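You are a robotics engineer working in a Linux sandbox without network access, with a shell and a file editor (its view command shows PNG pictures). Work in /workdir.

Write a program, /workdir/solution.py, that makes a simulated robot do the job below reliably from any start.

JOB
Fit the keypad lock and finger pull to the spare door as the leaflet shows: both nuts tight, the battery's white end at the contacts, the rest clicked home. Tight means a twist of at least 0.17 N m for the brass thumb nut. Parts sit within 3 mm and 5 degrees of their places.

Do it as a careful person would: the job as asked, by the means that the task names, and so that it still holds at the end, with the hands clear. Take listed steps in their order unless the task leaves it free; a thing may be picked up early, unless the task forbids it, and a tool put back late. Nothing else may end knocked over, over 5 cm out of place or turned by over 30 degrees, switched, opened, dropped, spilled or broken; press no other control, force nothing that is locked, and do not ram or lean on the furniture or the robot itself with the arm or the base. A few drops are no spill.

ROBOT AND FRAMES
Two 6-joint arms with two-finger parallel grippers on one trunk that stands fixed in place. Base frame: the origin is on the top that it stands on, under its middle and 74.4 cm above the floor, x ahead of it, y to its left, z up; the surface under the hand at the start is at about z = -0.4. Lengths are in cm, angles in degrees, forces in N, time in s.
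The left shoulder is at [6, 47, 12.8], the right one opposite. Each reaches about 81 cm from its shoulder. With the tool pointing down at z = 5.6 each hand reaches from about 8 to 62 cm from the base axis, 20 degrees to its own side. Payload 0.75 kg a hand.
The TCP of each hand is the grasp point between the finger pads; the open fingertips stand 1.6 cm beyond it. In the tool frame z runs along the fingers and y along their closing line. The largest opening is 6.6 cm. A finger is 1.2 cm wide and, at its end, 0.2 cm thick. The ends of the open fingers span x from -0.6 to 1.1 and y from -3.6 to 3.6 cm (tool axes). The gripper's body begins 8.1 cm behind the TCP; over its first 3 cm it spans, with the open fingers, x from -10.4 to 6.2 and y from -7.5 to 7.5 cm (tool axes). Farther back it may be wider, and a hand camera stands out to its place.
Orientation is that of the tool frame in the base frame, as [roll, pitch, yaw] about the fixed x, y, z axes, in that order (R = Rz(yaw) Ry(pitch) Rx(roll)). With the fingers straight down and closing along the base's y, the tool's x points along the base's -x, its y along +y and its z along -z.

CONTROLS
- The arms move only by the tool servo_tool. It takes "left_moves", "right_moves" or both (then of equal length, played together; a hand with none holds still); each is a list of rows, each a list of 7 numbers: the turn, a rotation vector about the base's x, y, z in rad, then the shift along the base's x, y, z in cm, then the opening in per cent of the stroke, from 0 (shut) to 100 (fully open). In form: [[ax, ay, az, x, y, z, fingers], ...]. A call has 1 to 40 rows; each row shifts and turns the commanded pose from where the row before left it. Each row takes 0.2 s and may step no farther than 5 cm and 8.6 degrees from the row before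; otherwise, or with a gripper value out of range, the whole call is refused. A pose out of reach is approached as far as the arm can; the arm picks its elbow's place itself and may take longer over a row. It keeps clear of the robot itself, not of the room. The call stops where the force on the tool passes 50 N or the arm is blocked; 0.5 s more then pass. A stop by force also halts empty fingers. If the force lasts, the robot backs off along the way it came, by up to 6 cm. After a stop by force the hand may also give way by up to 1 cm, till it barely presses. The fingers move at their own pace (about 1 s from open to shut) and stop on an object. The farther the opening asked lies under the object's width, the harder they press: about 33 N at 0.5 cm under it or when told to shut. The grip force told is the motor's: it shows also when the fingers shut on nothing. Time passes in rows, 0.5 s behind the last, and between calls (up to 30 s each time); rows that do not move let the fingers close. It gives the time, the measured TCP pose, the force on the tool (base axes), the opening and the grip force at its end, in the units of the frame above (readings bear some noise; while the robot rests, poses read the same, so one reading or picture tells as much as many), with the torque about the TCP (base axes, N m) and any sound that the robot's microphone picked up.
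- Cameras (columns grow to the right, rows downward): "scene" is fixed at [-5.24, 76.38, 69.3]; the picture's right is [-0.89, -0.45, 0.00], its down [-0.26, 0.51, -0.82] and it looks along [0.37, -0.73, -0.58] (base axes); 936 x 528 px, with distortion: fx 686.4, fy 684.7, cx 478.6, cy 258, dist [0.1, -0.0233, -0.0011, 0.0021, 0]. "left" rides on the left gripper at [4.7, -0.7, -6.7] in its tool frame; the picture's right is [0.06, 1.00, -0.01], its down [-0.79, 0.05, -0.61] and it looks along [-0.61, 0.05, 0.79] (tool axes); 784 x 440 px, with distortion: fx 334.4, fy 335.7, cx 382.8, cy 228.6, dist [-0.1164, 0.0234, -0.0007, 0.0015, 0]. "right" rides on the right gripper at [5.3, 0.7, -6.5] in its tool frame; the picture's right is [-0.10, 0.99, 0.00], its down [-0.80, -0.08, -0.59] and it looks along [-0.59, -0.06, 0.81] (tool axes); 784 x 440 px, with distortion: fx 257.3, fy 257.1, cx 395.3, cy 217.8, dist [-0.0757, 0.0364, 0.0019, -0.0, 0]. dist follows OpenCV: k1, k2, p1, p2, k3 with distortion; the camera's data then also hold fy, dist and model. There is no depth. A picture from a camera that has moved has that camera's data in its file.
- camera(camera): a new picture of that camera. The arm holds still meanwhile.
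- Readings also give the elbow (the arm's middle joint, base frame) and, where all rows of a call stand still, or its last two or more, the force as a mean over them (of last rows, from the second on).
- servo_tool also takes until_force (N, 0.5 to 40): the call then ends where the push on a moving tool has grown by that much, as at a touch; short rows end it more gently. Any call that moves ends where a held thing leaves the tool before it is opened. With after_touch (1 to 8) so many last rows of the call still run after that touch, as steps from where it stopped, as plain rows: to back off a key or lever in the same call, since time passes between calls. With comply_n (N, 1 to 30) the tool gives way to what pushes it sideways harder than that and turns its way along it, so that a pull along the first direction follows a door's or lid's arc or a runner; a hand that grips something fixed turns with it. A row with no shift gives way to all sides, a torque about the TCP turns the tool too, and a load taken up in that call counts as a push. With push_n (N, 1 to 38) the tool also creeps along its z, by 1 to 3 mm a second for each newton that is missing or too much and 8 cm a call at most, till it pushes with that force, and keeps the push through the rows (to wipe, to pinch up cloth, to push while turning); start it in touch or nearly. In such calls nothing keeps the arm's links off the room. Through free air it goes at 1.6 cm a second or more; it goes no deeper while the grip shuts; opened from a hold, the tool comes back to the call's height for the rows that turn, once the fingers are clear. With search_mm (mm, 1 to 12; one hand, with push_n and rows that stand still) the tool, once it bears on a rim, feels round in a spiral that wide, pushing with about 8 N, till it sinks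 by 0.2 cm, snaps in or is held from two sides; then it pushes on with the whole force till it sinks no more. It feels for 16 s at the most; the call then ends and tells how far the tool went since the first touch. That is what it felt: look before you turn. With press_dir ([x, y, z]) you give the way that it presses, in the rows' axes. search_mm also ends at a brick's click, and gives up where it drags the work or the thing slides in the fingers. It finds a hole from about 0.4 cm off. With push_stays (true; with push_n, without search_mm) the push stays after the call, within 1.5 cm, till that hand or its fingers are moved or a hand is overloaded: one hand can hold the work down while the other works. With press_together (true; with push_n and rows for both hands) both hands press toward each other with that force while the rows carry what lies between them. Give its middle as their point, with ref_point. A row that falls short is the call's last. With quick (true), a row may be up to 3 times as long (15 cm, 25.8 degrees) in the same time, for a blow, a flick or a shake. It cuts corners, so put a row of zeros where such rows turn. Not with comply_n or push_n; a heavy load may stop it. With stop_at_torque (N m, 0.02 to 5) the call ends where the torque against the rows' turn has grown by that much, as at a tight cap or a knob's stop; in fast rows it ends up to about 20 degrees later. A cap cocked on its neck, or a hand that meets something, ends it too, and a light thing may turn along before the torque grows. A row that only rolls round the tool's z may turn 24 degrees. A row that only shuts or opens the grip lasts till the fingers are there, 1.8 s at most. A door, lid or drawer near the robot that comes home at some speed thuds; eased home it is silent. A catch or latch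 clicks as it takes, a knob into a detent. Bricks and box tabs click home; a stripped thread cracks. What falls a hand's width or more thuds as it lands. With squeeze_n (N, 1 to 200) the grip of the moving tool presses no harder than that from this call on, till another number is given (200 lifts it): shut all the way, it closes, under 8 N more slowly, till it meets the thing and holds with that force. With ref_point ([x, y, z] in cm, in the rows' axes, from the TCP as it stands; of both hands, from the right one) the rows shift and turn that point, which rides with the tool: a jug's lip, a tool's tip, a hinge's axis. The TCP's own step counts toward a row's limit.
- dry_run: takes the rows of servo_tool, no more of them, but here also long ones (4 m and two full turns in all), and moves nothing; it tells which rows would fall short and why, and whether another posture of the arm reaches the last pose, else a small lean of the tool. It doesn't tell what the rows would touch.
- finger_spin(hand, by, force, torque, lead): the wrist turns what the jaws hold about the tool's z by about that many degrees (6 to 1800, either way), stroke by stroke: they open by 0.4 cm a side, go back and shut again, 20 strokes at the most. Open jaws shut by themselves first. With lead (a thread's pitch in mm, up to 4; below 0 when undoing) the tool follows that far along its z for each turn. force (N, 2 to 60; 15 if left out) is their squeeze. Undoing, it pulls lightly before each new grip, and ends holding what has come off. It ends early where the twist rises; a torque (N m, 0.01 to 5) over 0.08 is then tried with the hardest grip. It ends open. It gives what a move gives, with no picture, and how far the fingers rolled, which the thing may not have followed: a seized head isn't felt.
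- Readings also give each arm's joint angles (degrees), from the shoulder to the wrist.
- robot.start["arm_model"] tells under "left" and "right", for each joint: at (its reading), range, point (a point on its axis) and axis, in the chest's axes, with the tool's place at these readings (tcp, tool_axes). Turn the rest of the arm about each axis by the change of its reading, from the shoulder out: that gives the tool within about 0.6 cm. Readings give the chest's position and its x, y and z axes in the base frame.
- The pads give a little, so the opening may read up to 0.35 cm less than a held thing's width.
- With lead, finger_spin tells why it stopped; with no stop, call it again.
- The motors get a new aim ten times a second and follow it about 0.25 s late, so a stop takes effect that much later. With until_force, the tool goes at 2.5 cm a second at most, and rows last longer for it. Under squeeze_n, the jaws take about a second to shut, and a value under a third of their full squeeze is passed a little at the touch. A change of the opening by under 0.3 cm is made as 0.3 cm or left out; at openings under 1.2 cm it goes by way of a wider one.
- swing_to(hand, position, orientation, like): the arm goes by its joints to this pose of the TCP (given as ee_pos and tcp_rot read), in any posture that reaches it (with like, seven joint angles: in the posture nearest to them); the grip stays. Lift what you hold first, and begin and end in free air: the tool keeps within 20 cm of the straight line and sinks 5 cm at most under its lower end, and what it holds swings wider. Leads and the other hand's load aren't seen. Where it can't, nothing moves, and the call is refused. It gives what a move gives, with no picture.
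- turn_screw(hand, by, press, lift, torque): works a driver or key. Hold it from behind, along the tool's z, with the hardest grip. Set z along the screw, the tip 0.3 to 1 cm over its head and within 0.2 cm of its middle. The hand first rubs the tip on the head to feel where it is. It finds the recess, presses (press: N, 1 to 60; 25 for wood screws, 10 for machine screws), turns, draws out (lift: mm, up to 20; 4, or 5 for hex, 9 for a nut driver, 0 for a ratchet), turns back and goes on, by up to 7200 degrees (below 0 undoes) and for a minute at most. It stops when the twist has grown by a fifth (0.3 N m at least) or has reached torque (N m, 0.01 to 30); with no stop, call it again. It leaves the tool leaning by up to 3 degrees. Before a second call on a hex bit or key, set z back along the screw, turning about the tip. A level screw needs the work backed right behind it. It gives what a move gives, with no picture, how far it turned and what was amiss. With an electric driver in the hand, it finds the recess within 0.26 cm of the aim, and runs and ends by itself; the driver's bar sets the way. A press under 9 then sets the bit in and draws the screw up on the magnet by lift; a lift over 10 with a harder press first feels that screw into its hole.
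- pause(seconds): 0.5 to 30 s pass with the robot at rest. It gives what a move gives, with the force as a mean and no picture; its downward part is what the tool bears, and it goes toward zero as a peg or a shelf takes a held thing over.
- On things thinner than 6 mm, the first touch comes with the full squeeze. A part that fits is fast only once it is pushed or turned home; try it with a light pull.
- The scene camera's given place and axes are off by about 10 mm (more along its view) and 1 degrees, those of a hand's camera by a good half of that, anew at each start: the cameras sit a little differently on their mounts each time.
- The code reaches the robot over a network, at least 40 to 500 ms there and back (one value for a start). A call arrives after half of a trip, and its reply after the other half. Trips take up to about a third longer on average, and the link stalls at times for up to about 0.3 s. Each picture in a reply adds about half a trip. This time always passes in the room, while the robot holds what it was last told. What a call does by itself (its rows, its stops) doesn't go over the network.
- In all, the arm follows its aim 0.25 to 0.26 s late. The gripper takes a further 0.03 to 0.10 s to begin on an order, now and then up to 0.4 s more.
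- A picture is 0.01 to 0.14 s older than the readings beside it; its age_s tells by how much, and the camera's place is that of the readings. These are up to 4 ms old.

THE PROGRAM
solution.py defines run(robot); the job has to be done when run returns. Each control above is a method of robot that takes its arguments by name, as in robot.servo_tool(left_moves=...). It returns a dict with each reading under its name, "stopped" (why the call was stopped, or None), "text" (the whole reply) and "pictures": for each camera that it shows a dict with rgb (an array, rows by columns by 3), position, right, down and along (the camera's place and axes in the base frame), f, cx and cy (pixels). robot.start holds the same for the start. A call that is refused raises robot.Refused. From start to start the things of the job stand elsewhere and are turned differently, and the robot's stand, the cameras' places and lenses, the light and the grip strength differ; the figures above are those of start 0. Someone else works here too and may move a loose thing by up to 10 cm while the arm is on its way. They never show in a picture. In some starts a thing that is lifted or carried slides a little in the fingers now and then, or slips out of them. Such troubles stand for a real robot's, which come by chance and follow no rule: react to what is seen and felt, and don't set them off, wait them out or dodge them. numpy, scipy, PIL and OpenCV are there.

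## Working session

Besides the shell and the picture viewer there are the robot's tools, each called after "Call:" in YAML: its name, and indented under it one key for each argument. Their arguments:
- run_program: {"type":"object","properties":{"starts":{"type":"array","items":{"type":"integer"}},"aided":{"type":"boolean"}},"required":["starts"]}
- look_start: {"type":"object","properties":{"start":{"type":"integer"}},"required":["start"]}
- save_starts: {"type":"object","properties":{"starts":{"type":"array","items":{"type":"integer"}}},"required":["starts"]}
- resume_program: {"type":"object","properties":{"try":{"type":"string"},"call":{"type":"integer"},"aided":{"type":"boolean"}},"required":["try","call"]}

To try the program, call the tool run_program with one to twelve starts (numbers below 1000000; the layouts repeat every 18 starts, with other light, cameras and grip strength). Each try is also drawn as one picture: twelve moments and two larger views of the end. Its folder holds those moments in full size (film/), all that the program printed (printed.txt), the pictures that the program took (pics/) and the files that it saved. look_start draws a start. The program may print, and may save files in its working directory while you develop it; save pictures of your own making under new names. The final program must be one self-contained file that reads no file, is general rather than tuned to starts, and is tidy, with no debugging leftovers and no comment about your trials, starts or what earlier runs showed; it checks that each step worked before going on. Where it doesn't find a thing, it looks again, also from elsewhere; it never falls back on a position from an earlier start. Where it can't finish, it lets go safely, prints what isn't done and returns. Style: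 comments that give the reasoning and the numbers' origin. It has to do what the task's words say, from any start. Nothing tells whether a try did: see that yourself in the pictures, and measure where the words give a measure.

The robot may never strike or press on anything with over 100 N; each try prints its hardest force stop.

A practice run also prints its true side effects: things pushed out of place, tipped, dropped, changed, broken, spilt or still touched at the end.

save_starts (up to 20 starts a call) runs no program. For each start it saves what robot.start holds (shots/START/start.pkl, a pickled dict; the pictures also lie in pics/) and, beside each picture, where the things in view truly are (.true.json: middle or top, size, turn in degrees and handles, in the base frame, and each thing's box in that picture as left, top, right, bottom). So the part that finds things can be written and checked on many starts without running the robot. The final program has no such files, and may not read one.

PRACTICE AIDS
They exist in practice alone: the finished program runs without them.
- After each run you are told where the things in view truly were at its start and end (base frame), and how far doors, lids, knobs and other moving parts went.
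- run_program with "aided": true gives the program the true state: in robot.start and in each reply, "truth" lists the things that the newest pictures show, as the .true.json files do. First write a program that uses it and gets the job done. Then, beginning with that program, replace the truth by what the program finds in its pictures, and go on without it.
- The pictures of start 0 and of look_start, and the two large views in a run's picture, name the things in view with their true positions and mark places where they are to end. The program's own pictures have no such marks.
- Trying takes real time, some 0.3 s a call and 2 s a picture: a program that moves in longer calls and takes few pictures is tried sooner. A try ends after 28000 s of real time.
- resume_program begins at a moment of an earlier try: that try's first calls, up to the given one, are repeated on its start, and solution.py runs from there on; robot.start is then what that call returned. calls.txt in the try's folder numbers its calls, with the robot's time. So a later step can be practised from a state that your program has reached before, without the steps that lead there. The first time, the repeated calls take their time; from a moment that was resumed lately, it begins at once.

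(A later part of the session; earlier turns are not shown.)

```bash
cd /workdir && wc -l src/* && cat src/e_motion.py src/f_plan.py
```

```text
   144 src/a_geom.py
   301 src/b_shapes.py
   222 src/c_vision.py
   230 src/d_world.py
   229 src/e_motion.py
   202 src/f_plan.py
   387 src/g_hands.py
   379 src/h_job.py
  2094 total
# ------------------------------------------------------------------------------------------
# Moving. Rows are relative and friction holds each joint up to a degree off its aim, so every
# move starts from the reading and is checked by the reading. Poses here are the tool's true ones.
# ------------------------------------------------------------------------------------------

STROKE = 6.6
# A joint that is nudged sticks and then jumps; one that comes the same way each time, slowing
# down, stops alike to a tenth of a degree. The run-up is about twice each joint's dead band.
RUN_UP = np.array([2.0, -4.0, -3.0, 1.8, 1.8, 2.2]) * DEG
RUN_UP_COURSE = (0.5, 1, 1, 0.6, 0.38, 0.25, 0.17, 0.1, 0.05, 0, 0)
STIFFNESS = np.array([65, 238, 238, 73, 72, 20]) * 100.0  # N cm for each rad off a joint's aim


class Setback(Exception):
    """A step went wrong, and is worth another try."""


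class Impasse(Exception):
    """The job cannot go on."""


class Arm:
    def __init__(self, robot, world, hand):
        self.robot, self.world, self.hand = robot, world, hand
        self.opening = STROKE
        # The shape in the fingers, its width, and its pose in the tool's frame: now and as taken.
        self.held = self.held_width = self.grip = self.first_grip = None
        self.fits = False  # whether that part can be fitted as it is held
        self.read(robot.start)
        self.aim = self.reading  # the commanded pose, reckoned since the hand was last free
        picture = robot.start["pictures"].get(hand) or robot.camera(camera=hand)["pictures"][hand]
        axes = np.column_stack([picture["right"], picture["down"], picture["along"]])
        self.stated_mount = inv(self.reading) @ pose(rot(rotvec(axes)), picture["position"])

    def read(self, reply):
        hand, self.reply = self.hand, reply
        turn = Rotation.from_euler("xyz", reply[hand + "_tcp_rot"], degrees=True).as_matrix()
        self.width = reply[hand + "_gripper_width"]
        self.world.heard += str(reply.get("heard", ""))
        self.force = np.array(reply.get(hand + "_mean force", reply[hand + "_wrist_force"]))
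        # Joints and pose come rounded; taken together they are finer than either.
        q = np.delete(reply[hand + "_joint angles"], 2) * DEG
        miss = to_twist(inv(forward(hand, q)[0]) @ pose(turn, reply[hand + "_ee_pos"]))
        grain = np.array([0.03 * DEG] * 3 + [0.008] * 3)
        table = np.vstack([jacobian(hand, q) / grain[:, None], np.eye(6) / (0.05 * DEG)])
        self.q = q + np.linalg.lstsq(table, np.r_[miss / grain, np.zeros(6)], rcond=None)[0]
        self.reading = forward(hand, self.q)[0]
        self.twist = -self.reading[:3, 2] @ reply[hand + "_moment"]  # against turning clockwise

    @property
    def tool(self):
        return self.world.tool(self.hand, self.q)

    def joints(self, tool):
        q = self.world.joints(self.hand, tool)
        if q is None:
            raise Setback(f"the {self.hand} arm cannot reach {tool[:3, 3].round()}")
        return q

    def rows(self, poses, longest=(8 * DEG, 4.5)):
        opening = float(np.clip(100 * self.opening / STROKE, 0, 100))
        rows = []
        for before, after in zip(poses, poses[1:]):
            step = np.r_[rotvec(after[:3, :3] @ before[:3, :3].T), after[:3, 3] - before[:3, 3]]
            parts = int(max(norm(step.reshape(2, 3)) / longest)) + 1
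            rows += [[*(step / parts).tolist(), opening]] * parts
        return rows

    def can_reach(self, tool):
        """Asks the robot whether its own body leaves room for this pose and for a run-up to it."""
        goal = self.world.joints(self.hand, tool)
        if goal is None:
            return False
        poses = self.course(self.q, goal + RUN_UP, 0)[::-5][::-1][1:]
        poses += [forward(self.hand, goal + share * RUN_UP)[0] for share in (1, -0.2)]
        rows = self.rows([self.reading] + poses, (np.pi, 100))
        text = self.robot.dry_run(**{self.hand + "_moves": rows})["text"]
        short = re.findall(r"\d+", text.partition("(")[0])
        return "robot's body" not in text or int(short[-1]) < len(rows) - 1

    def send(self, poses, **options):
        """Shifts the arm's aim as from each of these readings to the next. Tells why it stopped."""
        rows = self.rows(poses)
        self.aim = pose(poses[-1][:3, :3] @ poses[0][:3, :3].T @ self.aim[:3, :3],
                        self.aim[:3, 3] + poses[-1][:3, 3] - poses[0][:3, 3])
        for first in range(0, len(rows), 40):
            moves = {self.hand + "_moves": rows[first:first + 40]}
            self.read(self.robot.servo_tool(**moves, **options))
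            why = self.reply["stopped"] or ("out of reach" in self.reply["text"] and "out of reach")
            if why:
                self.aim = self.reading
            self.check_hold()
            if why:
                return why
        return None

    def check_hold(self):
        """The opening tells when a part has turned in the fingers, or has fallen out of them."""
        if self.held and abs(self.width - self.held_width) > 0.3:
            self.read(self.robot.pause(seconds=1.5))
            LOG("   SLIP", self.held.name, self.held_width, self.width, (self.tool @ self.grip)[:3, 3])  # dev
            shape, self.held_width, self.fits = self.held, self.width, False
            if self.width < 0.35:
                self.held = None
                self.world.lost[shape] = self.tool @ self.grip
            raise Setback(f"the {shape.name} has slipped")

    def move_freely(self, poses):
        why = self.send(poses)
        self.aim = self.reading
        if why:
            raise Setback(f"the {self.hand} arm was stopped: {why}")

    def relax(self):
        """Takes the aim back to where the hand is, so that it no longer presses."""
        self.send([self.aim, self.reading, self.reading])

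    def press(self, point, forces):
        """Bears on a point of the tool with these forces in turn.

        An aim that merely lies deeper would also push outward, half as hard; so each joint is
        wound up by just the torque that the force needs.
        """
        local = np.array(forces) @ self.tool[:3, :3]
        torques = np.c_[np.cross(point, local), local] @ jacobian(self.hand, self.q)
        return self.send([self.aim] + [forward(self.hand, q)[0] for q in self.q + torques / STIFFNESS])

    def set_fingers(self, opening, **options):
        self.opening = opening
        self.send([self.reading] * 3, **options)

    def shift(self, by, step=0.5, **options):
        count = int(norm(np.array(by)) / step) + 1
        return self.send([at(*np.array(by) * share) for share in np.linspace(0, 1, count + 1)],
                         **options)

    def sink(self, free, more):
        """Goes down by a distance that is free, and then by up to so much more, as long as it can.

        It rests on something once it presses with 10 N and its aim lies 0.4 cm under it; friction
        alone could give either of these, depending on the posture, but not both.
        """
        end = self.reading[2, 3] - free - more
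        self.shift([0, 0, -free - 0.2], 0.2)
        for _ in range(20):
            lag = self.reading[2, 3] - self.aim[2, 3]
            if self.reading[2, 3] < end or lag > (0.4 if self.force[2] > 10 else 1.1):
                break
            self.shift([0, 0, -0.2], 0.15)

    def advance(self, tool):
        """Goes on till level with this pose, in ever shorter steps, or till it meets something."""
        for _ in range(8):
            way = (tool - self.tool)[:3, 3]
            ahead = way @ tool[:3, 2]
            if ahead < 0.1:
                break
            self.shift(0.3 * way + tool[:3, 2] * max(0.4 * ahead, 0.13), 0.35)
            if self.force[2] > 16:  # more than friction shows as
                self.shift([0, 0, 0.25])
                break

    def turn(self, by, shift=(0, 0, 0), **options):
        shares = np.linspace(0, 1, int(norm(by) / (7 * DEG)) + 2)
        return self.send([pose(rot(by * share), np.multiply(shift, share)) for share in shares], **options)

    def line(self, tool, step=1.5):
        goal = forward(self.hand, self.joints(tool))[0]
        twist = to_twist(inv(self.reading) @ goal)
        count = int(max(norm(twist[3:]), norm(twist[:3]) / (4 * DEG)) / step) + 1
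        self.move_freely([self.reading @ from_twist(twist * share)
                          for share in np.linspace(0, 1, count + 1)])

    def within_reach(self, reading):
        """The same pose, drawn in toward the shoulder as far as the arm's length asks."""
        wrist = reading[:3, 3] - HAND * reading[:3, 2] - SHOULDER[self.hand]
        excess = norm(wrist[:2]) - np.sqrt(max(60.2**2 - wrist[2]**2, 1))
        return at(*(-max(excess, 0) * unit(wrist[:2]))) @ reading

    def rise(self, height, step=1.0):
        """Straight up until the TCP is at least at this height."""
        for _ in range(5):
            missing = height - self.tool[2, 3]
            if missing < 0.1:
                return
            lifts = np.linspace(0, missing + 0.8, int(missing / step) + 3)
            self.send([self.within_reach(at(z=lift) @ self.reading) for lift in lifts])
        raise Setback(f"the {self.hand} hand is held down")

    def course(self, start, end, height):
        """Readings from one posture to another by the joints, with the TCP no lower than height."""
        ends = [forward(self.hand, q)[0] for q in (start, end)]
        count = int(max(norm(ends[1][:3, 3] - ends[0][:3, 3]) / 2.5,
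                        abs(end - start).max() / (6 * DEG))) + 3
        heights = [max(height, self.world.tool(self.hand, q)[2, 3]) for q in (start, end)]
        out = []
        for share in (1 - np.cos(np.linspace(0, np.pi, count + 1))) / 2:
            q = start + share * (end - start)
            lift = np.interp(share, (0, 1), heights) - self.world.tool(self.hand, q)[2, 3]
            out.append(self.within_reach(at(z=lift) @ forward(self.hand, q)[0]))
        return out

    def settle(self, tool, miss_of, tries):
        """Repeats a run-up from above until miss_of(the tool's pose) is under 1; tells that miss."""
        goal = self.joints(tool)
        run_up = RUN_UP * [1, 1, -1 if goal[2] < 25 * DEG else 1, 1, 1, 1]  # keep the elbow bent
        aim, biases = self.q, []
        for _ in range(tries):
            # The first landing tells what to allow for; later ones are averaged against scatter.
            before, aim = aim, goal - (np.mean(biases[1:] or biases, axis=0) if biases else 0)
            course = [before] + [aim + run_up * share for share in RUN_UP_COURSE]
            self.move_freely([forward(self.hand, q)[0] for q in course])
            biases.append(self.q - aim)
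            if miss_of(self.tool) < 1:
                break
        LOG("   settle", len(biases), round(miss_of(self.tool), 2))  # dev
        return miss_of(self.tool)

    def view(self):
        self.read(self.robot.pause(seconds=0.5))  # the joints creep a little after a move
        picture = self.robot.camera(camera=self.hand)["pictures"][self.hand]
        holding = [(self.held, self.grip)] if self.held else []
        view = View(self.hand, picture, self.q, self.width, holding)
        if self.hand in self.world.mounts:
            view.blot_fingers(self.world.mounts[self.hand])
        VIEW(view)  # dev
        return view


# ------------------------------------------------------------------------------------------
# Planning: where there is room for the hand, and how a thing can be taken.
# ------------------------------------------------------------------------------------------

# The robot's own mast and the feet of its arms, in the base frame.
ROBOT_SOLIDS = [(disc(12.5, sides=12), -2, 6), (disc(9, sides=12), 6, 12), (disc(4.5, sides=12), 12, 90)]
ROBOT_SOLIDS += [solid for y in (47, -47) for solid in (
    (disc(20.5, 6, y, 8), -2, 1.5), (rect(20, 20.5, -4, y), -2, 1.5),
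    (disc(14, 6, y, 12), 0, 18), (rect(16, 12, -8, y), 0, 9))]
# One finger's cross-sections (z, least x, greatest x, thickness), and the corners of the body.
FINGER_SECTIONS = np.array([[-8, -3.3, 2.5, 4.2], [-4, -2.2, 2.0, 3.3], [-2.4, -1.6, 1.65, 2.1],
                            [-0.9, -1.1, 1.35, 1.3], [TIP, -0.4, 0.95, 0.25]])
BODY_POINTS = np.array([[x, side * y, z] for side in (1, -1) for z in (-8.1, -11, -15)
                        for x, y in ((-10.4, 0), (-10.4, 3), (-7, 4), (-3.5, 5), (-3.5, 7.5), (0, 7.5),
                                     (3.5, 7.5), (5, 5), (6.5, 2.5), (6.5, 0))] + [[6.5, 0, -5]])


@lru_cache
def hand_points(opening):
    z = np.r_[np.arange(TIP, -3, -0.4), np.arange(-3.5, -8, -1)]
    low, high, thick = (np.interp(z, FINGER_SECTIONS[:, 0], column) for column in FINGER_SECTIONS.T[1:])
    return np.vstack([np.c_[x, side * (opening / 2 + y), z] for side in (1, -1)
                      for x in (low, (low + high) / 2, high) for y in (thick, thick / 4)] + [BODY_POINTS])


class Room:
    """All that stands in the way, as convex bodies in the base frame."""

    def __init__(self, world, ignore=()):
        groups = [(np.eye(4), ROBOT_SOLIDS), (world.bench.pose, [(rect(300, 300), -50, 0)])]
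        groups += [(spot.pose, spot.shape.solids) for spot in world.present if spot not in ignore]
        planes, self.firsts, self.door = [], [], world.door
        for T, solids in groups:
            for polygon, low, high in solids:
                normals = walls(polygon)[1]
                sides = np.c_[normals, 0 * normals[:, 0], -(polygon * normals).sum(1)]
                self.firsts.append(len(planes))
                planes += list(np.vstack([sides, [0, 0, 1, -high], [0, 0, -1, low]]) @ inv(T))
        self.planes = np.array(planes)

    def gap(self, points):
        """No more than the least distance from the points to any body; below 0 inside one."""
        beyond = self.planes[:, :3] @ points.T + self.planes[:, 3:]
        return np.maximum.reduceat(beyond, self.firsts).min()

    def trespass(self, tool):
        """How far the hand reaches into where the leaflet may stand, leaning back behind the door."""
        x, y, z = place(inv(self.door.pose) @ tool, BODY_POINTS).T
        return max(0, np.minimum(x - 20 - 0.55 * z, 33 - abs(y - 15)).max())


class Grasp(NamedTuple):
    tool: np.ndarray  # the tool's pose in the thing's frame
    width: float  # the thing's width there
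    opening: float  # of the fingers as they come down
    fits: bool  # whether the thing can be fitted in this grasp, or only moved
    cost: float


# Where a thing may be held: x, y, its width there, the fingertips' height, the tool's turns, and
# a cost. From MOVE_ONLY on, the hold will not do to fit the thing. A width of nought is a hole
# that the shut fingers can drag it by.
ACROSS, ALONG, SQUARE, ROUND = (0, 180), (90, 270), (0, 90, 180, 270), tuple(range(0, 360, 15))
MOVE_ONLY = 3
HOLDS = {
    PULL: [(0, 0, 3.2, 1.1, ACROSS, 0)] + [(0, y, 0.68, 1.0, ACROSS, 3) for y in (-1.24, 1.24)]
          + [(x, 0, 3.2, 0.9, ACROSS, 3 + abs(x) / 2) for x in (-2, 2, -4, 4)]
          + [(x, 0, 0, 1.0, ROUND[::2], 16) for x in (-3.2, 3.2)],
    PLATE: [(Plate.SPINDLE_X, 0, 0.69, 2.4, turns, cost) for turns, cost in ((ALONG, 0), (ACROSS, 1))]
           + [(x, 0, 5.6, 0.1, ACROSS, 4 + abs(x) / 2) for x in (0, -4, 4, -7, 7)],
    NUT: [(0, 0, 2.5, 0.45, ROUND, 0), (0, 0, 2.5, 0.9, ROUND, 4)],
    BATTERY: [(-0.2, 0, 2.6, 0.7, ACROSS, 0), (-0.2, 0, 4.6, 0.4, ALONG, 4)]
             + [(x, 0, 2.6, 0.4, ACROSS, 3 + abs(x)) for x in (-1.1, 0.7, -1.8, 1.5)],
    COVER: [(0, 0, 5.6, 1.2, ACROSS, 0), (-3.45, 0, 0, 2.3, ROUND[::3], 13)]
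           + [(x, 0, 5.6, 1.2, ACROSS, 5 + abs(x) / 3) for x in (-3, 3, -7, 7)],
    KNOB: [(0, 0, 3.2, 0.9, ROUND[1::2], 0), (0, 0, 3.2, 1.7, ROUND[1::2], 4)],
    KEY: [(0, 0, 2.4, 2.1, ALONG, 0)],
    STAND: [(0, 0, 4.4, 0.4, SQUARE, 0)],
}
PAD_X = 0.15  # the pads' middle lies a little to this side of the tool's axis


def holding(x, y, tips, turn, lean):
    """The tool's pose for a hold. It leans about a point 0.6 cm up the pads."""
    tilt = pose(rot([0, -lean * DEG, 0]), 0) @ DOWN @ at(-PAD_X, 0, 0.6 - TIP)
    lowest = place(tilt, [[-0.15, 0, TIP], [0.9, 0, TIP]])[:, 2].min()
    return at(x, y, tips - lowest, turn * DEG) @ tilt


@lru_cache
def upright_grasps(shape):
    """Leaning the tool lengthens its reach and clears edges; a narrow opening gets into corners."""
    return [Grasp(holding(x, y, tips, turn, lean), width, min(width + spare, STROKE) if width else 0,
                  cost < MOVE_ONLY and abs(lean) <= (12 if shape is KEY else 24), cost + abs(lean) / 5 + narrow**2)
            for x, y, width, tips, turns, cost in HOLDS[shape] for turn in turns
            for lean in (0, 12, -12, 24, -24, 36) for narrow, spare in enumerate((1.6, 0.9, 0.5))
            if width or narrow == 0 <= lean]


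def grasps(shape, T):
    """The grasps of a thing at T.

    One that has fallen over is taken at a slant toward its foot: the hand then turns it up by
    leaning the other way. A plain hold from above only serves to move it where there is room.
    """
    if tilt_of(T) < 50 * DEG:
        return upright_grasps(shape)
    foot = -T[:2, 2] if tilt_of(T) < 135 * DEG else T[:2, 1]
    turns = (0,) if tilt_of(T) < 135 * DEG else SQUARE if shape in (NUT, KNOB) else ACROSS
    points = shape_points(shape)
    if shape in (KEY, PLATE):  # by the bow, and by the plate proper
        points = points[(points[:, 2] >= 1.5) == (shape is KEY)]
    out = []
    for frame in (at(yaw=np.arctan2(foot[1], foot[0]) + turn * DEG) for turn in turns):
        body = place(inv(frame) @ T, points)
        size = np.ptp(body, axis=0)
        x, y, z = body.min(0) + size / 2
        if size[1] < STROKE - 0.5:
            width, tips = size[1], z - min(0.8, size[2] / 2 + 0.1)
            ways = ((0, 40, 0), (0, 33, 2), (180, -33, 2), (0, 0, 12), (180, 0, 12))
        else:
            width, tips, ways = size[0], z + size[2] / 2 - 1.5, ((90, 0, 0), (270, 0, 0))
        out += [Grasp(inv(T) @ frame @ holding(x, y, tips, turn, lean), width, min(width + spare, STROKE),
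                      shape is KEY and lean != 0, cost + (spare < 1))
                for turn, lean, cost in ways for spare in (1.6, 0.8) if width < STROKE]
    return out


def righted(shape, grip):
    """How a held thing can be set down: as nearly upright as the hand's body allows."""
    hanging = DOWN @ grip
    axis = unit(np.cross(hanging[:3, 2], UP))
    if abs(axis[0]) > 0.9 and abs(tilt_of(hanging) - 90 * DEG) < 35 * DEG:
        return resting(shape, rot(axis * 55 * DEG) @ hanging[:3, :3])  # a long thing, sideways
    for turn in np.linspace((tilt_of(hanging) + 15 * DEG) % (90 * DEG) - 15 * DEG, 0, 20):
        lying = resting(shape, rot(axis * turn) @ hanging[:3, :3])
        if place(lying @ inv(grip), BODY_POINTS)[:, 2].min() > 1:
            break
    return lying


def strain(hand, tool):
    """How awkward a pose is for an arm; infinite where there is no room for a run-up to it."""
    q = inverse(hand, tool)
    spare = np.array([5, 8, 16, 60, 125, 8]) * DEG  # also keeps elbow and wrist from stretching
    if q is None or any(q < JOINT_LOW + spare) or any(q > JOINT_HIGH - 6 * DEG):
        return np.inf
    links = np.linspace(SHOULDER[hand], place(tool, [0, 0, -HAND]), 12)
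    if norm(links[:, :2]).min() < 13:  # the arm would brush the robot's mast
        return np.inf
    return (q[5] / 2)**2 + q[3]**2 + max(0, 40 - q[2] / DEG) / 8


def off_floor(points, floor):
    """The points, with those near the surface raised, so that it does not count as in the way."""
    return np.c_[points[:, :2], np.maximum(points[:, 2], floor + 0.75)]


def grasp_cost(room, hand, shape, T, grasp):
    """The cost of this grasp on a thing at T; infinite without reach or room for it."""
    tool = T @ grasp.tool
    cost = grasp.cost + max(strain(hand, tool), strain(hand, tool @ at(z=-3)))
    if cost == np.inf:
        return cost
    fingers = off_floor(place(tool, hand_points(grasp.opening)), underside(shape, T))
    gap = min(room.gap(fingers), room.gap(place(tool, BODY_POINTS)) - 0.7)
    cost += 2 * room.trespass(tool)
    # As a last resort a finger's sloping back may slide down an edge: the joints give that much.
    return cost + 6 * max(0, 0.7 - gap) + 40 * max(0, 0.15 - gap) if gap > -0.35 else np.inf


def way_out(room, hand, shape, T, grasp):
    """The moves by which a thing has to slide before it can be lifted; None if it cannot."""
    points, floor = place(T, shape_points(shape)), underside(shape, T)
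    grown = points + np.c_[unit(points[:, :2] - T[:2, 3]) * 0.3, 0 * points[:, 0]]
    column = np.vstack([grown + lift * UP for lift in (0.75, 1.8, 3)])
    if room.gap(column) > 0.2 and grasp.width:
        return []

    def moved(heading, turn, distance):
        shift = T[:2, 3] + distance * np.array([np.cos(heading * DEG), np.sin(heading * DEG)])
        return at(*shift, 0, turn * distance * DEG) @ at(*-T[:2, 3])

    def can_lift(move, cost):
        return grasp.width or any(grasp_cost(room, hand, shape, move @ T, other) < cost
                                  for other in grasps(shape, T) if other.width and other.cost < cost)

    # The spindle and the contacts may rest against the door's edge, and the pull fills the gap
    # under it: so only what is lower than that gap, or well higher, has to keep clear.
    sliding = off_floor(np.vstack([points[abs(points[:, 2] - floor - 2.1) > 0.26],
                                   place(T @ grasp.tool, hand_points(grasp.width))]), floor)
    least = min(room.gap(sliding) - 0.03, 0.25)
    for turns in [(0,), (3, -3, 6, -6)][:2 if grasp.width else 1]:  # degrees for each cm
        ways = list(product(ROUND, turns))
        for distance in range(1, 16):
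            moves = {way: moved(*way, distance) for way in ways}
            ways = [way for way, move in moves.items() if room.gap(place(move, sliding)) > least
                    and strain(hand, move @ T @ grasp.tool) < np.inf]
            for gap, way in sorted(((room.gap(place(moves[way], column)), way) for way in ways), reverse=True):
                if gap > 0.7 and can_lift(moves[way], 2 + 2 * distance):
                    return [moved(*way, part) for part in np.arange(0.5, distance + 0.6, 0.5)]
    return None
```

```bash
cd /workdir && cat src/g_hands.py
```

```text
# ------------------------------------------------------------------------------------------
# Handling: looking, travelling, taking and putting down.
# ------------------------------------------------------------------------------------------

PARK = (28, 38, 30, 0)
# For the left hand, mirrored for the right: x, y, z, turn, opening. Together these show the
# bench on that side and the door, and the fingers at several openings.
SURVEY = ((28, 38, 30, 0, 0), (42, 30, 30, 0, 0), (30, 26, 30, -60, STROKE), (26, 16, 28, -15, 4),
          (16, 24, 30, -40, STROKE), (2, 24, 30, 0, 2), (32, 38, 28, -90, 0), (24, 30, 30, 45, 0))
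# How a thing may lie after a fall, as turns from upright in degrees.
FACES = [(0, 0, 0), (90, 0, 0), (-90, 0, 0), (180, 0, 0)]
LEANS = [(25, 0, 0), (-25, 0, 0), (0, 18, 0), (0, -18, 0), (55, 0, 0)]
KIT = (COVER, PULL, PLATE, STAND, BATTERY, NUT, NUT, KNOB)  # the plainest to see come first


class Hands:
    def __init__(self, robot):
        self.world = World()
        self.arms = {hand: Arm(robot, self.world, hand) for hand in SIDE}
        self.fitted = []  # the spots of the parts that are on the door for good
        _D.job = self  # dev

    def go_high(self, arm, x, y, z, turn):
        side = SIDE[arm.hand]
        self.travel(arm, at(x, y * side, z, turn * side * DEG) @ DOWN)

    def park(self, arm):
        if norm(arm.tool[:3, 3] * [1, SIDE[arm.hand], 1] - PARK[:3]) > 6:
            self.go_high(arm, *PARK)

    def make_way_for(self, arm):
        """The arms do not keep clear of each other by themselves."""
        for other in self.arms.values():
            if other is not arm:
                self.park(other)

    def travel(self, arm, tool):
        """Up, across and down. It crosses as low as is clear, so a slipping part falls little."""
        toward = unit(SHOULDER[arm.hand] - tool[:3, 3])[:2]
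        for _ in range(8):  # beyond the arm's length, a little nearer will do
            if self.world.joints(arm.hand, at(*-0.1 * toward) @ tool) is None:
                tool = at(*0.4 * toward) @ tool
        room, goal = Room(self.world), arm.joints(tool)
        points = hand_points(max(arm.opening, arm.width))
        if arm.held:
            points = np.vstack([points, place(arm.grip, shape_points(arm.held))])
        lowest = min(arm.tool[2, 3], tool[2, 3])
        inward = inverse(arm.hand, at(24, 26 * SIDE[arm.hand], 16, -45 * DEG * SIDE[arm.hand]) @ DOWN)
        error = arm.tool @ inv(arm.reading)
        best = -np.inf, None, None
        for stops, height in product(([goal], [inward, goal]), np.arange(lowest, max(lowest, 20) + 1, 1.5)):
            course = [reading for start, end in zip([arm.q] + stops, stops)
                      for reading in arm.course(start, end, height)]
            gap = min(room.gap(place(error @ reading, points)) for reading in course[1:-1])
            if gap > best[0] + 0.2:
                best = gap, height, course
            if gap > 2.5:
                break
        _, height, course = best
        if best[0] < 1: LOG("   tight travel", best[0], height)  # dev
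        arm.rise(height - 0.5)
        # At the end of its reach the arm may stop a little short; the last line makes up for that.
        if arm.send([arm.reading] + course[1:]) and norm((arm.tool - tool)[:2, 3]) > 5:
            raise Setback(f"the {arm.hand} arm was stopped on its way")
        arm.aim = arm.reading
        if miss(tool, [1.5] * 3, 3 * DEG, arm.tool) > 1:
            arm.line(tool)

    def overview(self, arm):
        self.make_way_for(arm)
        views = []
        for *where, opening in SURVEY:
            self.go_high(arm, *where)
            if abs(opening - arm.opening) > 0.1:
                arm.set_fingers(opening)
            views.append(arm.view())
        return views

    def survey(self):
        world, views = self.world, []
        for arm in self.arms.values():
            self.park(arm)
        for hand, arm in self.arms.items():
            own = self.overview(arm)
            fit = find_mount([view for view in own if view.width > 1.5], arm.stated_mount)
            if fit.share < 0.6:
                raise Setback(f"the {hand} camera does not show its fingers")
            world.mounts[hand] = inv(fit.pose)
            for view in own:
                view.blot_fingers(world.mounts[hand])
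            views += own
        if not world.find_door(views):
            raise Setback("the door was not found")
        LOG("door", world.door.value, world.bench.value[2], len(world.sightings))  # dev
        for shape in KIT:
            found = world.candidates(shape, views, world.bench.pose @ at(30), 52)
            found = [(support, T) for support, T in found if self.plausible(shape, T)][:4]
            found = [(support, world.agreement(views, shape, T, rough(T)), T) for support, T in found]
            _, share, T = max(found, key=lambda item: item[0] * item[1], default=(0, 0, None))
            LOG(shape.name, share, T is not None and (T[:2, 3], TRUTH(shape, T)))  # dev
            if share > 0.65:
                self.note(shape, world.bench, T)

    def note(self, shape, parent, T, height_doubt=0.02):
        """Enters a loose thing. The key is taken to be where its stand is, until it is fitted."""
        if shape is STAND and KEY not in [spot.shape for spot in self.fitted]:
            for key in self.loose(KEY):
                self.world.remove(key)
            self.note(KEY, parent, T @ at(z=Stand.KEY_FOOT))
        return self.world.add(shape, parent, T, (2, 2, height_doubt, 0.5))

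    def loose(self, *shapes):
        return [spot for spot in self.world.present if spot.shape in shapes and spot not in self.fitted]

    def mates(self, shape):
        """The spots that are in the same place as this shape, and so do not hide or block it."""
        return self.loose(KEY, STAND) if shape in (KEY, STAND) else []

    def plausible(self, shape, T, ignore=()):
        """Whether a thing could lie there: within reach and not inside another."""
        middle = place(T, [0, 0, 2.7 if shape is KEY else 0.7])
        return (min(norm(middle - shoulder) for shoulder in SHOULDER.values()) < 76
                and Room(self.world, ignore).gap(middle[None]) > 0)

    def look(self, arm):
        """Takes a picture and learns from the held part, the door and the fitted parts in it."""
        world, view = self.world, arm.view()
        if arm.held:
            self.check_grip(arm, view)
        for spot in [world.door] + self.fitted:
            fit = world.sight(view, spot)
            if fit.share > 0.7 and fit.count > 15:
                world.record(view, spot, fit)
            if fit.count > 5 and fit.share < 0.8: LOG("   weak", spot.shape.name, fit.count, fit.share)  # dev
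        world.solve(view)
        _D.views[-1]["camera"] = world.camera(view)  # dev
        return view

    def check_grip(self, arm, view):
        """Measures how the part sits in the fingers: it may have slid, or tipped about their line.

        One picture tells little of its distance, so it is taken to have slid only up or down.
        """
        arm.check_hold()
        fresh = arm.first_grip is None
        taken = arm.grip if fresh else arm.first_grip
        doubt = np.r_[abs(taken[:3, :3].T) @ [1, 3, 6 if arm.held in (NUT, KNOB) else 1] * DEG,
                      abs((arm.tool @ taken)[:3, :3].T) @ ([0.05, 0.05, 0.08] if fresh else [0.02, 0.02, 0.2])]
        best = None
        for drop, tip in product((0, 0.4, 0.8, -0.4), (0, 8, -8)):
            start = at(z=-drop) @ arm.tool @ pose(rot([0, tip * DEG, 0]), UP) @ at(z=-1) @ taken
            fit = self.world.fit([view], arm.held, start, doubt, WIDE_REACHES[2:], arm.held)
            if best is None or fit.share > best.share + 0.08:
                best = fit
            if best.share > 0.85:
                break
        else:
            fit = self.world.fit([view], arm.held, arm.tool @ arm.grip, [0.07] * 3 + [0.15] * 3, WIDE_REACHES, arm.held)
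            best = fit if fit.share > best.share + 0.15 else best
        grip = self.world.mounts[arm.hand] @ best.pose
        LOG("   grip", best.count, best.share, "change", TW(at(z=-1) @ grip @ inv(taken) @ at(z=1)))  # dev
        if best.share > 0.55:
            arm.grip = grip
            view.holding = [(arm.held, grip)]
        if fresh:
            arm.first_grip = arm.grip

    def spot_again(self, view, spot, radius):
        """Seeks a loose thing round where it was; gives its new spot, or None."""
        world, shape = self.world, spot.shape
        mates = [spot] + self.mates(shape)
        centre = at(z=spot.guess[2] - spot.value[2]) @ spot.pose
        starts = [centre] + [named_like(shape, T, centre)
                             for _, T in world.candidates(shape, [view], centre, radius, mates)[:4]
                             if self.plausible(shape, T, mates)]
        fits = [world.fit([view], shape, T, rough(T), own=spot) for T in starts]
        LOG("   again", shape.name, [(f.count, round(f.share, 2)) for f in fits])  # dev
        fit, T = max(zip(fits, starts), key=lambda pair: pair[0].merit)
        if fit.share < 0.6 or fit.count < 20:
            return None
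        world.remove(spot)
        spot = self.note(shape, spot.parent, T, spot.doubt[2])
        world.record(view, spot, fit)
        world.solve(view, 3)
        return spot

    def lose(self, spot, why="is no longer where it was"):
        self.world.remove(spot)
        self.world.lost[spot.shape] = spot.pose
        raise Setback(f"the {spot.shape.name} {why}")

    def views_of(self, point, distance):
        """Three pictures of a place from different sides, with the nearer hand."""
        arm = min(self.arms.values(), key=lambda arm: norm(point - SHOULDER[arm.hand]))
        self.make_way_for(arm)
        arm.opening = STROKE
        x, y, _ = point - SHOULDER[arm.hand]
        return [self.lookout(arm, at(*point, np.arctan2(y, x) + turn * DEG) @ DOWN, distance)
                for turn in (-70, 0, 70)]

    def levels(self, point, radius):
        """The heights that a thing could be lying at round this point."""
        door = self.world.door.pose
        beyond = float(max(abs(place(inv(door), point)[:2] - Door.leaf.mean(0)) - np.ptp(Door.leaf, axis=0) / 2))
        heights = [self.world.bench.pose[2, 3]] * (beyond > -radius) + [door[2, 3]] * (beyond < radius)
        return heights + [spot.pose[2, 3] + spot.shape.TOP for spot in self.fitted
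                          if spot.shape in (PLATE, COVER) and norm(spot.pose[:2, 3] - point[:2]) < radius + 8][-1:]

    def guesses(self, shape, views, point, radius, tips):
        """Likely poses of a thing on any level, tipped by any of these turns; the best first."""
        found, mates = [], self.mates(shape)
        for height, tip in product(self.levels(point, radius), tips):
            foot = Stand.KEY_FOOT if shape is KEY and not any(tip) else 0
            centre = at(*point[:2], height + foot) @ resting(shape, rot(np.multiply(tip, DEG)))
            each = self.world.candidates(shape, views, centre, radius, mates)
            found += [(support, T) for support, T in each[:8] if self.plausible(shape, T, mates)][:2]
        return [T for _, T in sorted(found, key=lambda item: -item[0])]

    def leads(self, shape, last):
        """Places worth a close look: where the thing was last, then what ever wider views show."""
        if last is not None:
            point = np.r_[last[:2, 3], max(self.levels(last[:3, 3], 1))]
            yield point
            wide = self.guesses(shape, self.views_of(point, 22), point, 18, FACES)
            yield from apart([T[:3, 3] for T in wide], 2)
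        for arm in self.arms.values():
            middle = np.array([28, 20 * SIDE[arm.hand], 0])
            wide = self.guesses(shape, self.overview(arm), middle, 40, FACES[:2])
            yield from apart([T[:3, 3] for T in wide], 3)

    def examine(self, shape, point):
        """Looks closely round a point. Gives the likeliest pose of the thing, and how well it fits."""
        world, mates = self.world, self.mates(shape)
        views, found = self.views_of(point, 9 + 0.7 * radius_of(shape)), [(0, None)]
        for start in self.guesses(shape, views, point, 7, FACES + LEANS)[:16]:
            fit = world.fit(views, shape, start, [0.15] * 3 + [0.7] * 3, WIDE_REACHES[:-2])
            T = world.camera(views[0]) @ fit.pose
            lying = self.settled(shape, T)
            foot = at(z=-Stand.KEY_FOOT * (shape is KEY and tilt_of(T) < 10 * DEG)) @ lying
            gap = Room(world, mates).gap(place(foot, shape_points(shape)))
            if self.plausible(shape, T, mates) and abs(gap) < 0.75:  # it has to rest on something
                found.append((world.agreement(views, shape, T, [DEG] * 3 + [0.15] * 3), lying))
        LOG("   search", shape.name, point, sorted({(round(s * 100), round(tilt_of(T) / DEG)) for s, T in found[1:]})[::-1][:6])  # dev
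        return max(found, key=lambda item: item[0])

    def settled(self, shape, T):
        """A thing that is seen nearly flat on one of its faces, or nearly on a surface, is just so."""
        face = max([*T[:3, :3].T, *-T[:3, :3].T], key=lambda axis: axis[2])
        if face[2] > np.cos(5 * DEG):
            T = pose(rot(np.cross(face, UP)) @ T[:3, :3], T[:3, 3])
        drop = min((level - underside(shape, T) for level in self.levels(T[:3, 3], 9)), key=abs)
        return at(z=drop) @ T if abs(drop) < 0.45 else T

    def search(self, shape):
        """Finds a thing that has fallen, was moved or was never seen, however it lies."""
        world, finds = self.world, [(0, None)]
        for point in self.leads(shape, world.lost.get(shape)):
            share, T = self.examine(shape, point)
            if share > 0.55 and norm(T[:2, 3] - point[:2]) > 4:
                share, T = self.examine(shape, T[:3, 3])
            finds.append((share, T))
            if share > 0.78:  # by chance, up to 0.7 of a small thing's edges agree
                break
        share, T = max(finds, key=lambda find: find[0])
        if share < 0.6:
            raise Impasse(f"the {shape.name} was not found")
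        LOG("   found", T[:3, 3], TRUTH(shape, T))  # dev
        world.lost.pop(shape, None)
        on_door = underside(shape, T) > world.door.pose[2, 3] - 2.5
        return self.note(shape, world.door if on_door else world.bench, T, 0.1)

    def locate(self, shape):
        spots = self.loose(shape)
        return spots[-1] if spots and shape not in self.world.lost else self.search(shape)

    def lookout(self, arm, tool, distance):
        """Goes back from this pose along the camera's line of sight, or as near that as it can."""
        room, tool = Room(self.world), levelled(tool @ DOWN) @ DOWN
        for leave, turn, lean, back in product((0, 8), (0, 30, -30, 60, -60, 120, -120, 180),
                                               (0, 10, 20, 30), (0.45, 0.2, 0)):
            T = (tool @ at(yaw=turn * DEG) @ pose(rot([0, -lean * DEG, 0]), 0)
                 @ at(back * distance, 0, -distance))
            if (strain(arm.hand, T) < np.inf and room.gap(place(T, hand_points(STROKE))) > 1.5
                    and room.trespass(T) <= leave and arm.can_reach(T)):
                self.travel(arm, T)
                return self.look(arm)
        raise Setback(f"there is no room to look at {tool[:3, 3].round()}")

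    def take(self, arm, spot, grasp):
        """Takes hold of a thing whose spot was just checked."""
        world, shape = self.world, spot.shape
        room = Room(world, [spot])
        # Hover with the tips just over the thing, or as much higher as the run-up needs.
        hover = 1.2 if shape is PLATE and grasp.width > 1 else 2.2
        points = hand_points(grasp.opening)
        while hover < 6:
            q = arm.joints(spot.pose @ grasp.tool @ at(z=-hover))
            if min(room.gap(place(world.tool(arm.hand, q + share * RUN_UP), points))
                   for share in (0, 0.25, 0.5, 1)) > 0.6:
                break
            hover += 0.7
        arm.opening = grasp.opening
        self.travel(arm, spot.pose @ grasp.tool @ at(z=-hover - 1.5))
        for tolerance in (0.4, 0.1, 0.1):
            goal = spot.pose @ grasp.tool @ at(z=-hover)
            miss_of = partial(miss, goal, [tolerance, 1.5 * tolerance, 0.5], 1.5 * DEG)
            if miss_of(arm.tool) < 1:
                break
            arm.settle(goal, miss_of, 5)
            view = self.look(arm)
            fit = world.sight(view, spot, WIDE_REACHES[2:])
            LOG("   hover", fit.count, fit.share, TW(inv(spot.pose) @ world.camera(view) @ fit.pose))  # dev
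            if fit.share < 0.55:
                raise Setback(f"the {shape.name} is not under the hand")
            world.record(view, spot, fit)
            world.solve(view)
        goal = spot.pose @ grasp.tool
        arm.advance(goal)
        LOG("   at grasp", TW(inv(goal) @ arm.tool), arm.force, TRUTH(shape, spot.pose))  # dev
        if miss(goal, [0.9, 0.9, 0.8], 5 * DEG, arm.tool) > 1:
            arm.shift(-goal[:3, 2] * (hover + 3))
            raise Setback(f"the fingers did not get round the {shape.name}")
        arm.set_fingers(0)
        LOG("   shut", arm.width, TW(inv(goal) @ arm.tool), arm.force)  # dev
        if grasp.width and not -0.5 < arm.width - grasp.width < 0.45:
            arm.set_fingers(grasp.opening)
            arm.shift(-goal[:3, 2] * (hover + 3))
            raise Setback(f"the fingers missed the {shape.name}")
        # The pads centre the thing between them, and square it to them.
        off = to_twist(inv(goal) @ arm.tool) * [0, 1, shape in (NUT, KNOB), 1, 0, 1]
        arm.held, arm.held_width = shape, arm.width
        arm.grip, arm.first_grip = inv(grasp.tool @ from_twist(off)), None
        for taken in [spot] + (self.loose(KEY) if shape is STAND else []):
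            world.remove(taken)
        self.look(arm)

    def let_go(self, arm, spare=1.0):
        arm.held = None
        arm.set_fingers(min(arm.width + spare, STROKE))
        arm.shift(-arm.tool[:3, 2] * 2)
        arm.rise(arm.tool[2, 3] + 2.5)

    def put(self, arm, parent, T):
        """Sets the held thing down at about this pose. What will topple is sought anew."""
        shape = arm.held
        self.travel(arm, at(z=3) @ T @ inv(arm.grip))
        self.look(arm)
        goal = at(z=0.7) @ T @ inv(arm.grip)
        arm.settle(goal, partial(miss, goal, [0.4, 0.4, 0.4], 1.5 * DEG), 3)
        arm.sink((arm.tool @ arm.grip)[2, 3] - T[2, 3], 0.15)
        rest = arm.tool @ arm.grip
        LOG("   put", TW(inv(T) @ rest), tilt_of(T) / DEG, arm.force)  # dev
        if tilt_of(T) < 5 * DEG and shape is not KEY:
            self.note(shape, parent, at(*rest[:2, 3], T[2, 3], yaw_of(rest)))
        else:
            self.world.lost[shape] = rest
        arm.relax()
        self.let_go(arm, 1.4 if abs(arm.tool[2, 1]) < 0.3 else 0.5)


def rough(T):
    """The doubt, in a thing's own axes, of a first find: sure are only its height and its tilt."""
    axes = abs(T[:3, :3].T)
    return np.r_[axes @ [0.5 * DEG, 0.5 * DEG, 0.2], axes @ [0.4, 0.4, 0.15]]


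def named_like(shape, T, other):
    """Of the turns in which a thing at T looks the same, the one nearest to another pose."""
    turn = yaw_of(other) - yaw_of(T)
    return T @ at(yaw=turn - (wrap(turn, shape.period) if shape.period else 0))


def apart(points, count):
    """The first few of these points that lie well away from each other."""
    out = []
    for point in points:
        if all(norm(point[:2] - other[:2]) > 5 for other in out):
            out.append(point)
    return out[:count]


def miss(goal, shift, turn, T):
    """How far a pose is from the goal, as a multiple of the tolerances along and about its axes."""
    twist = to_twist(inv(goal) @ T)
    return max(norm(twist[3:] / shift), abs(twist[:3] / turn).max())
```

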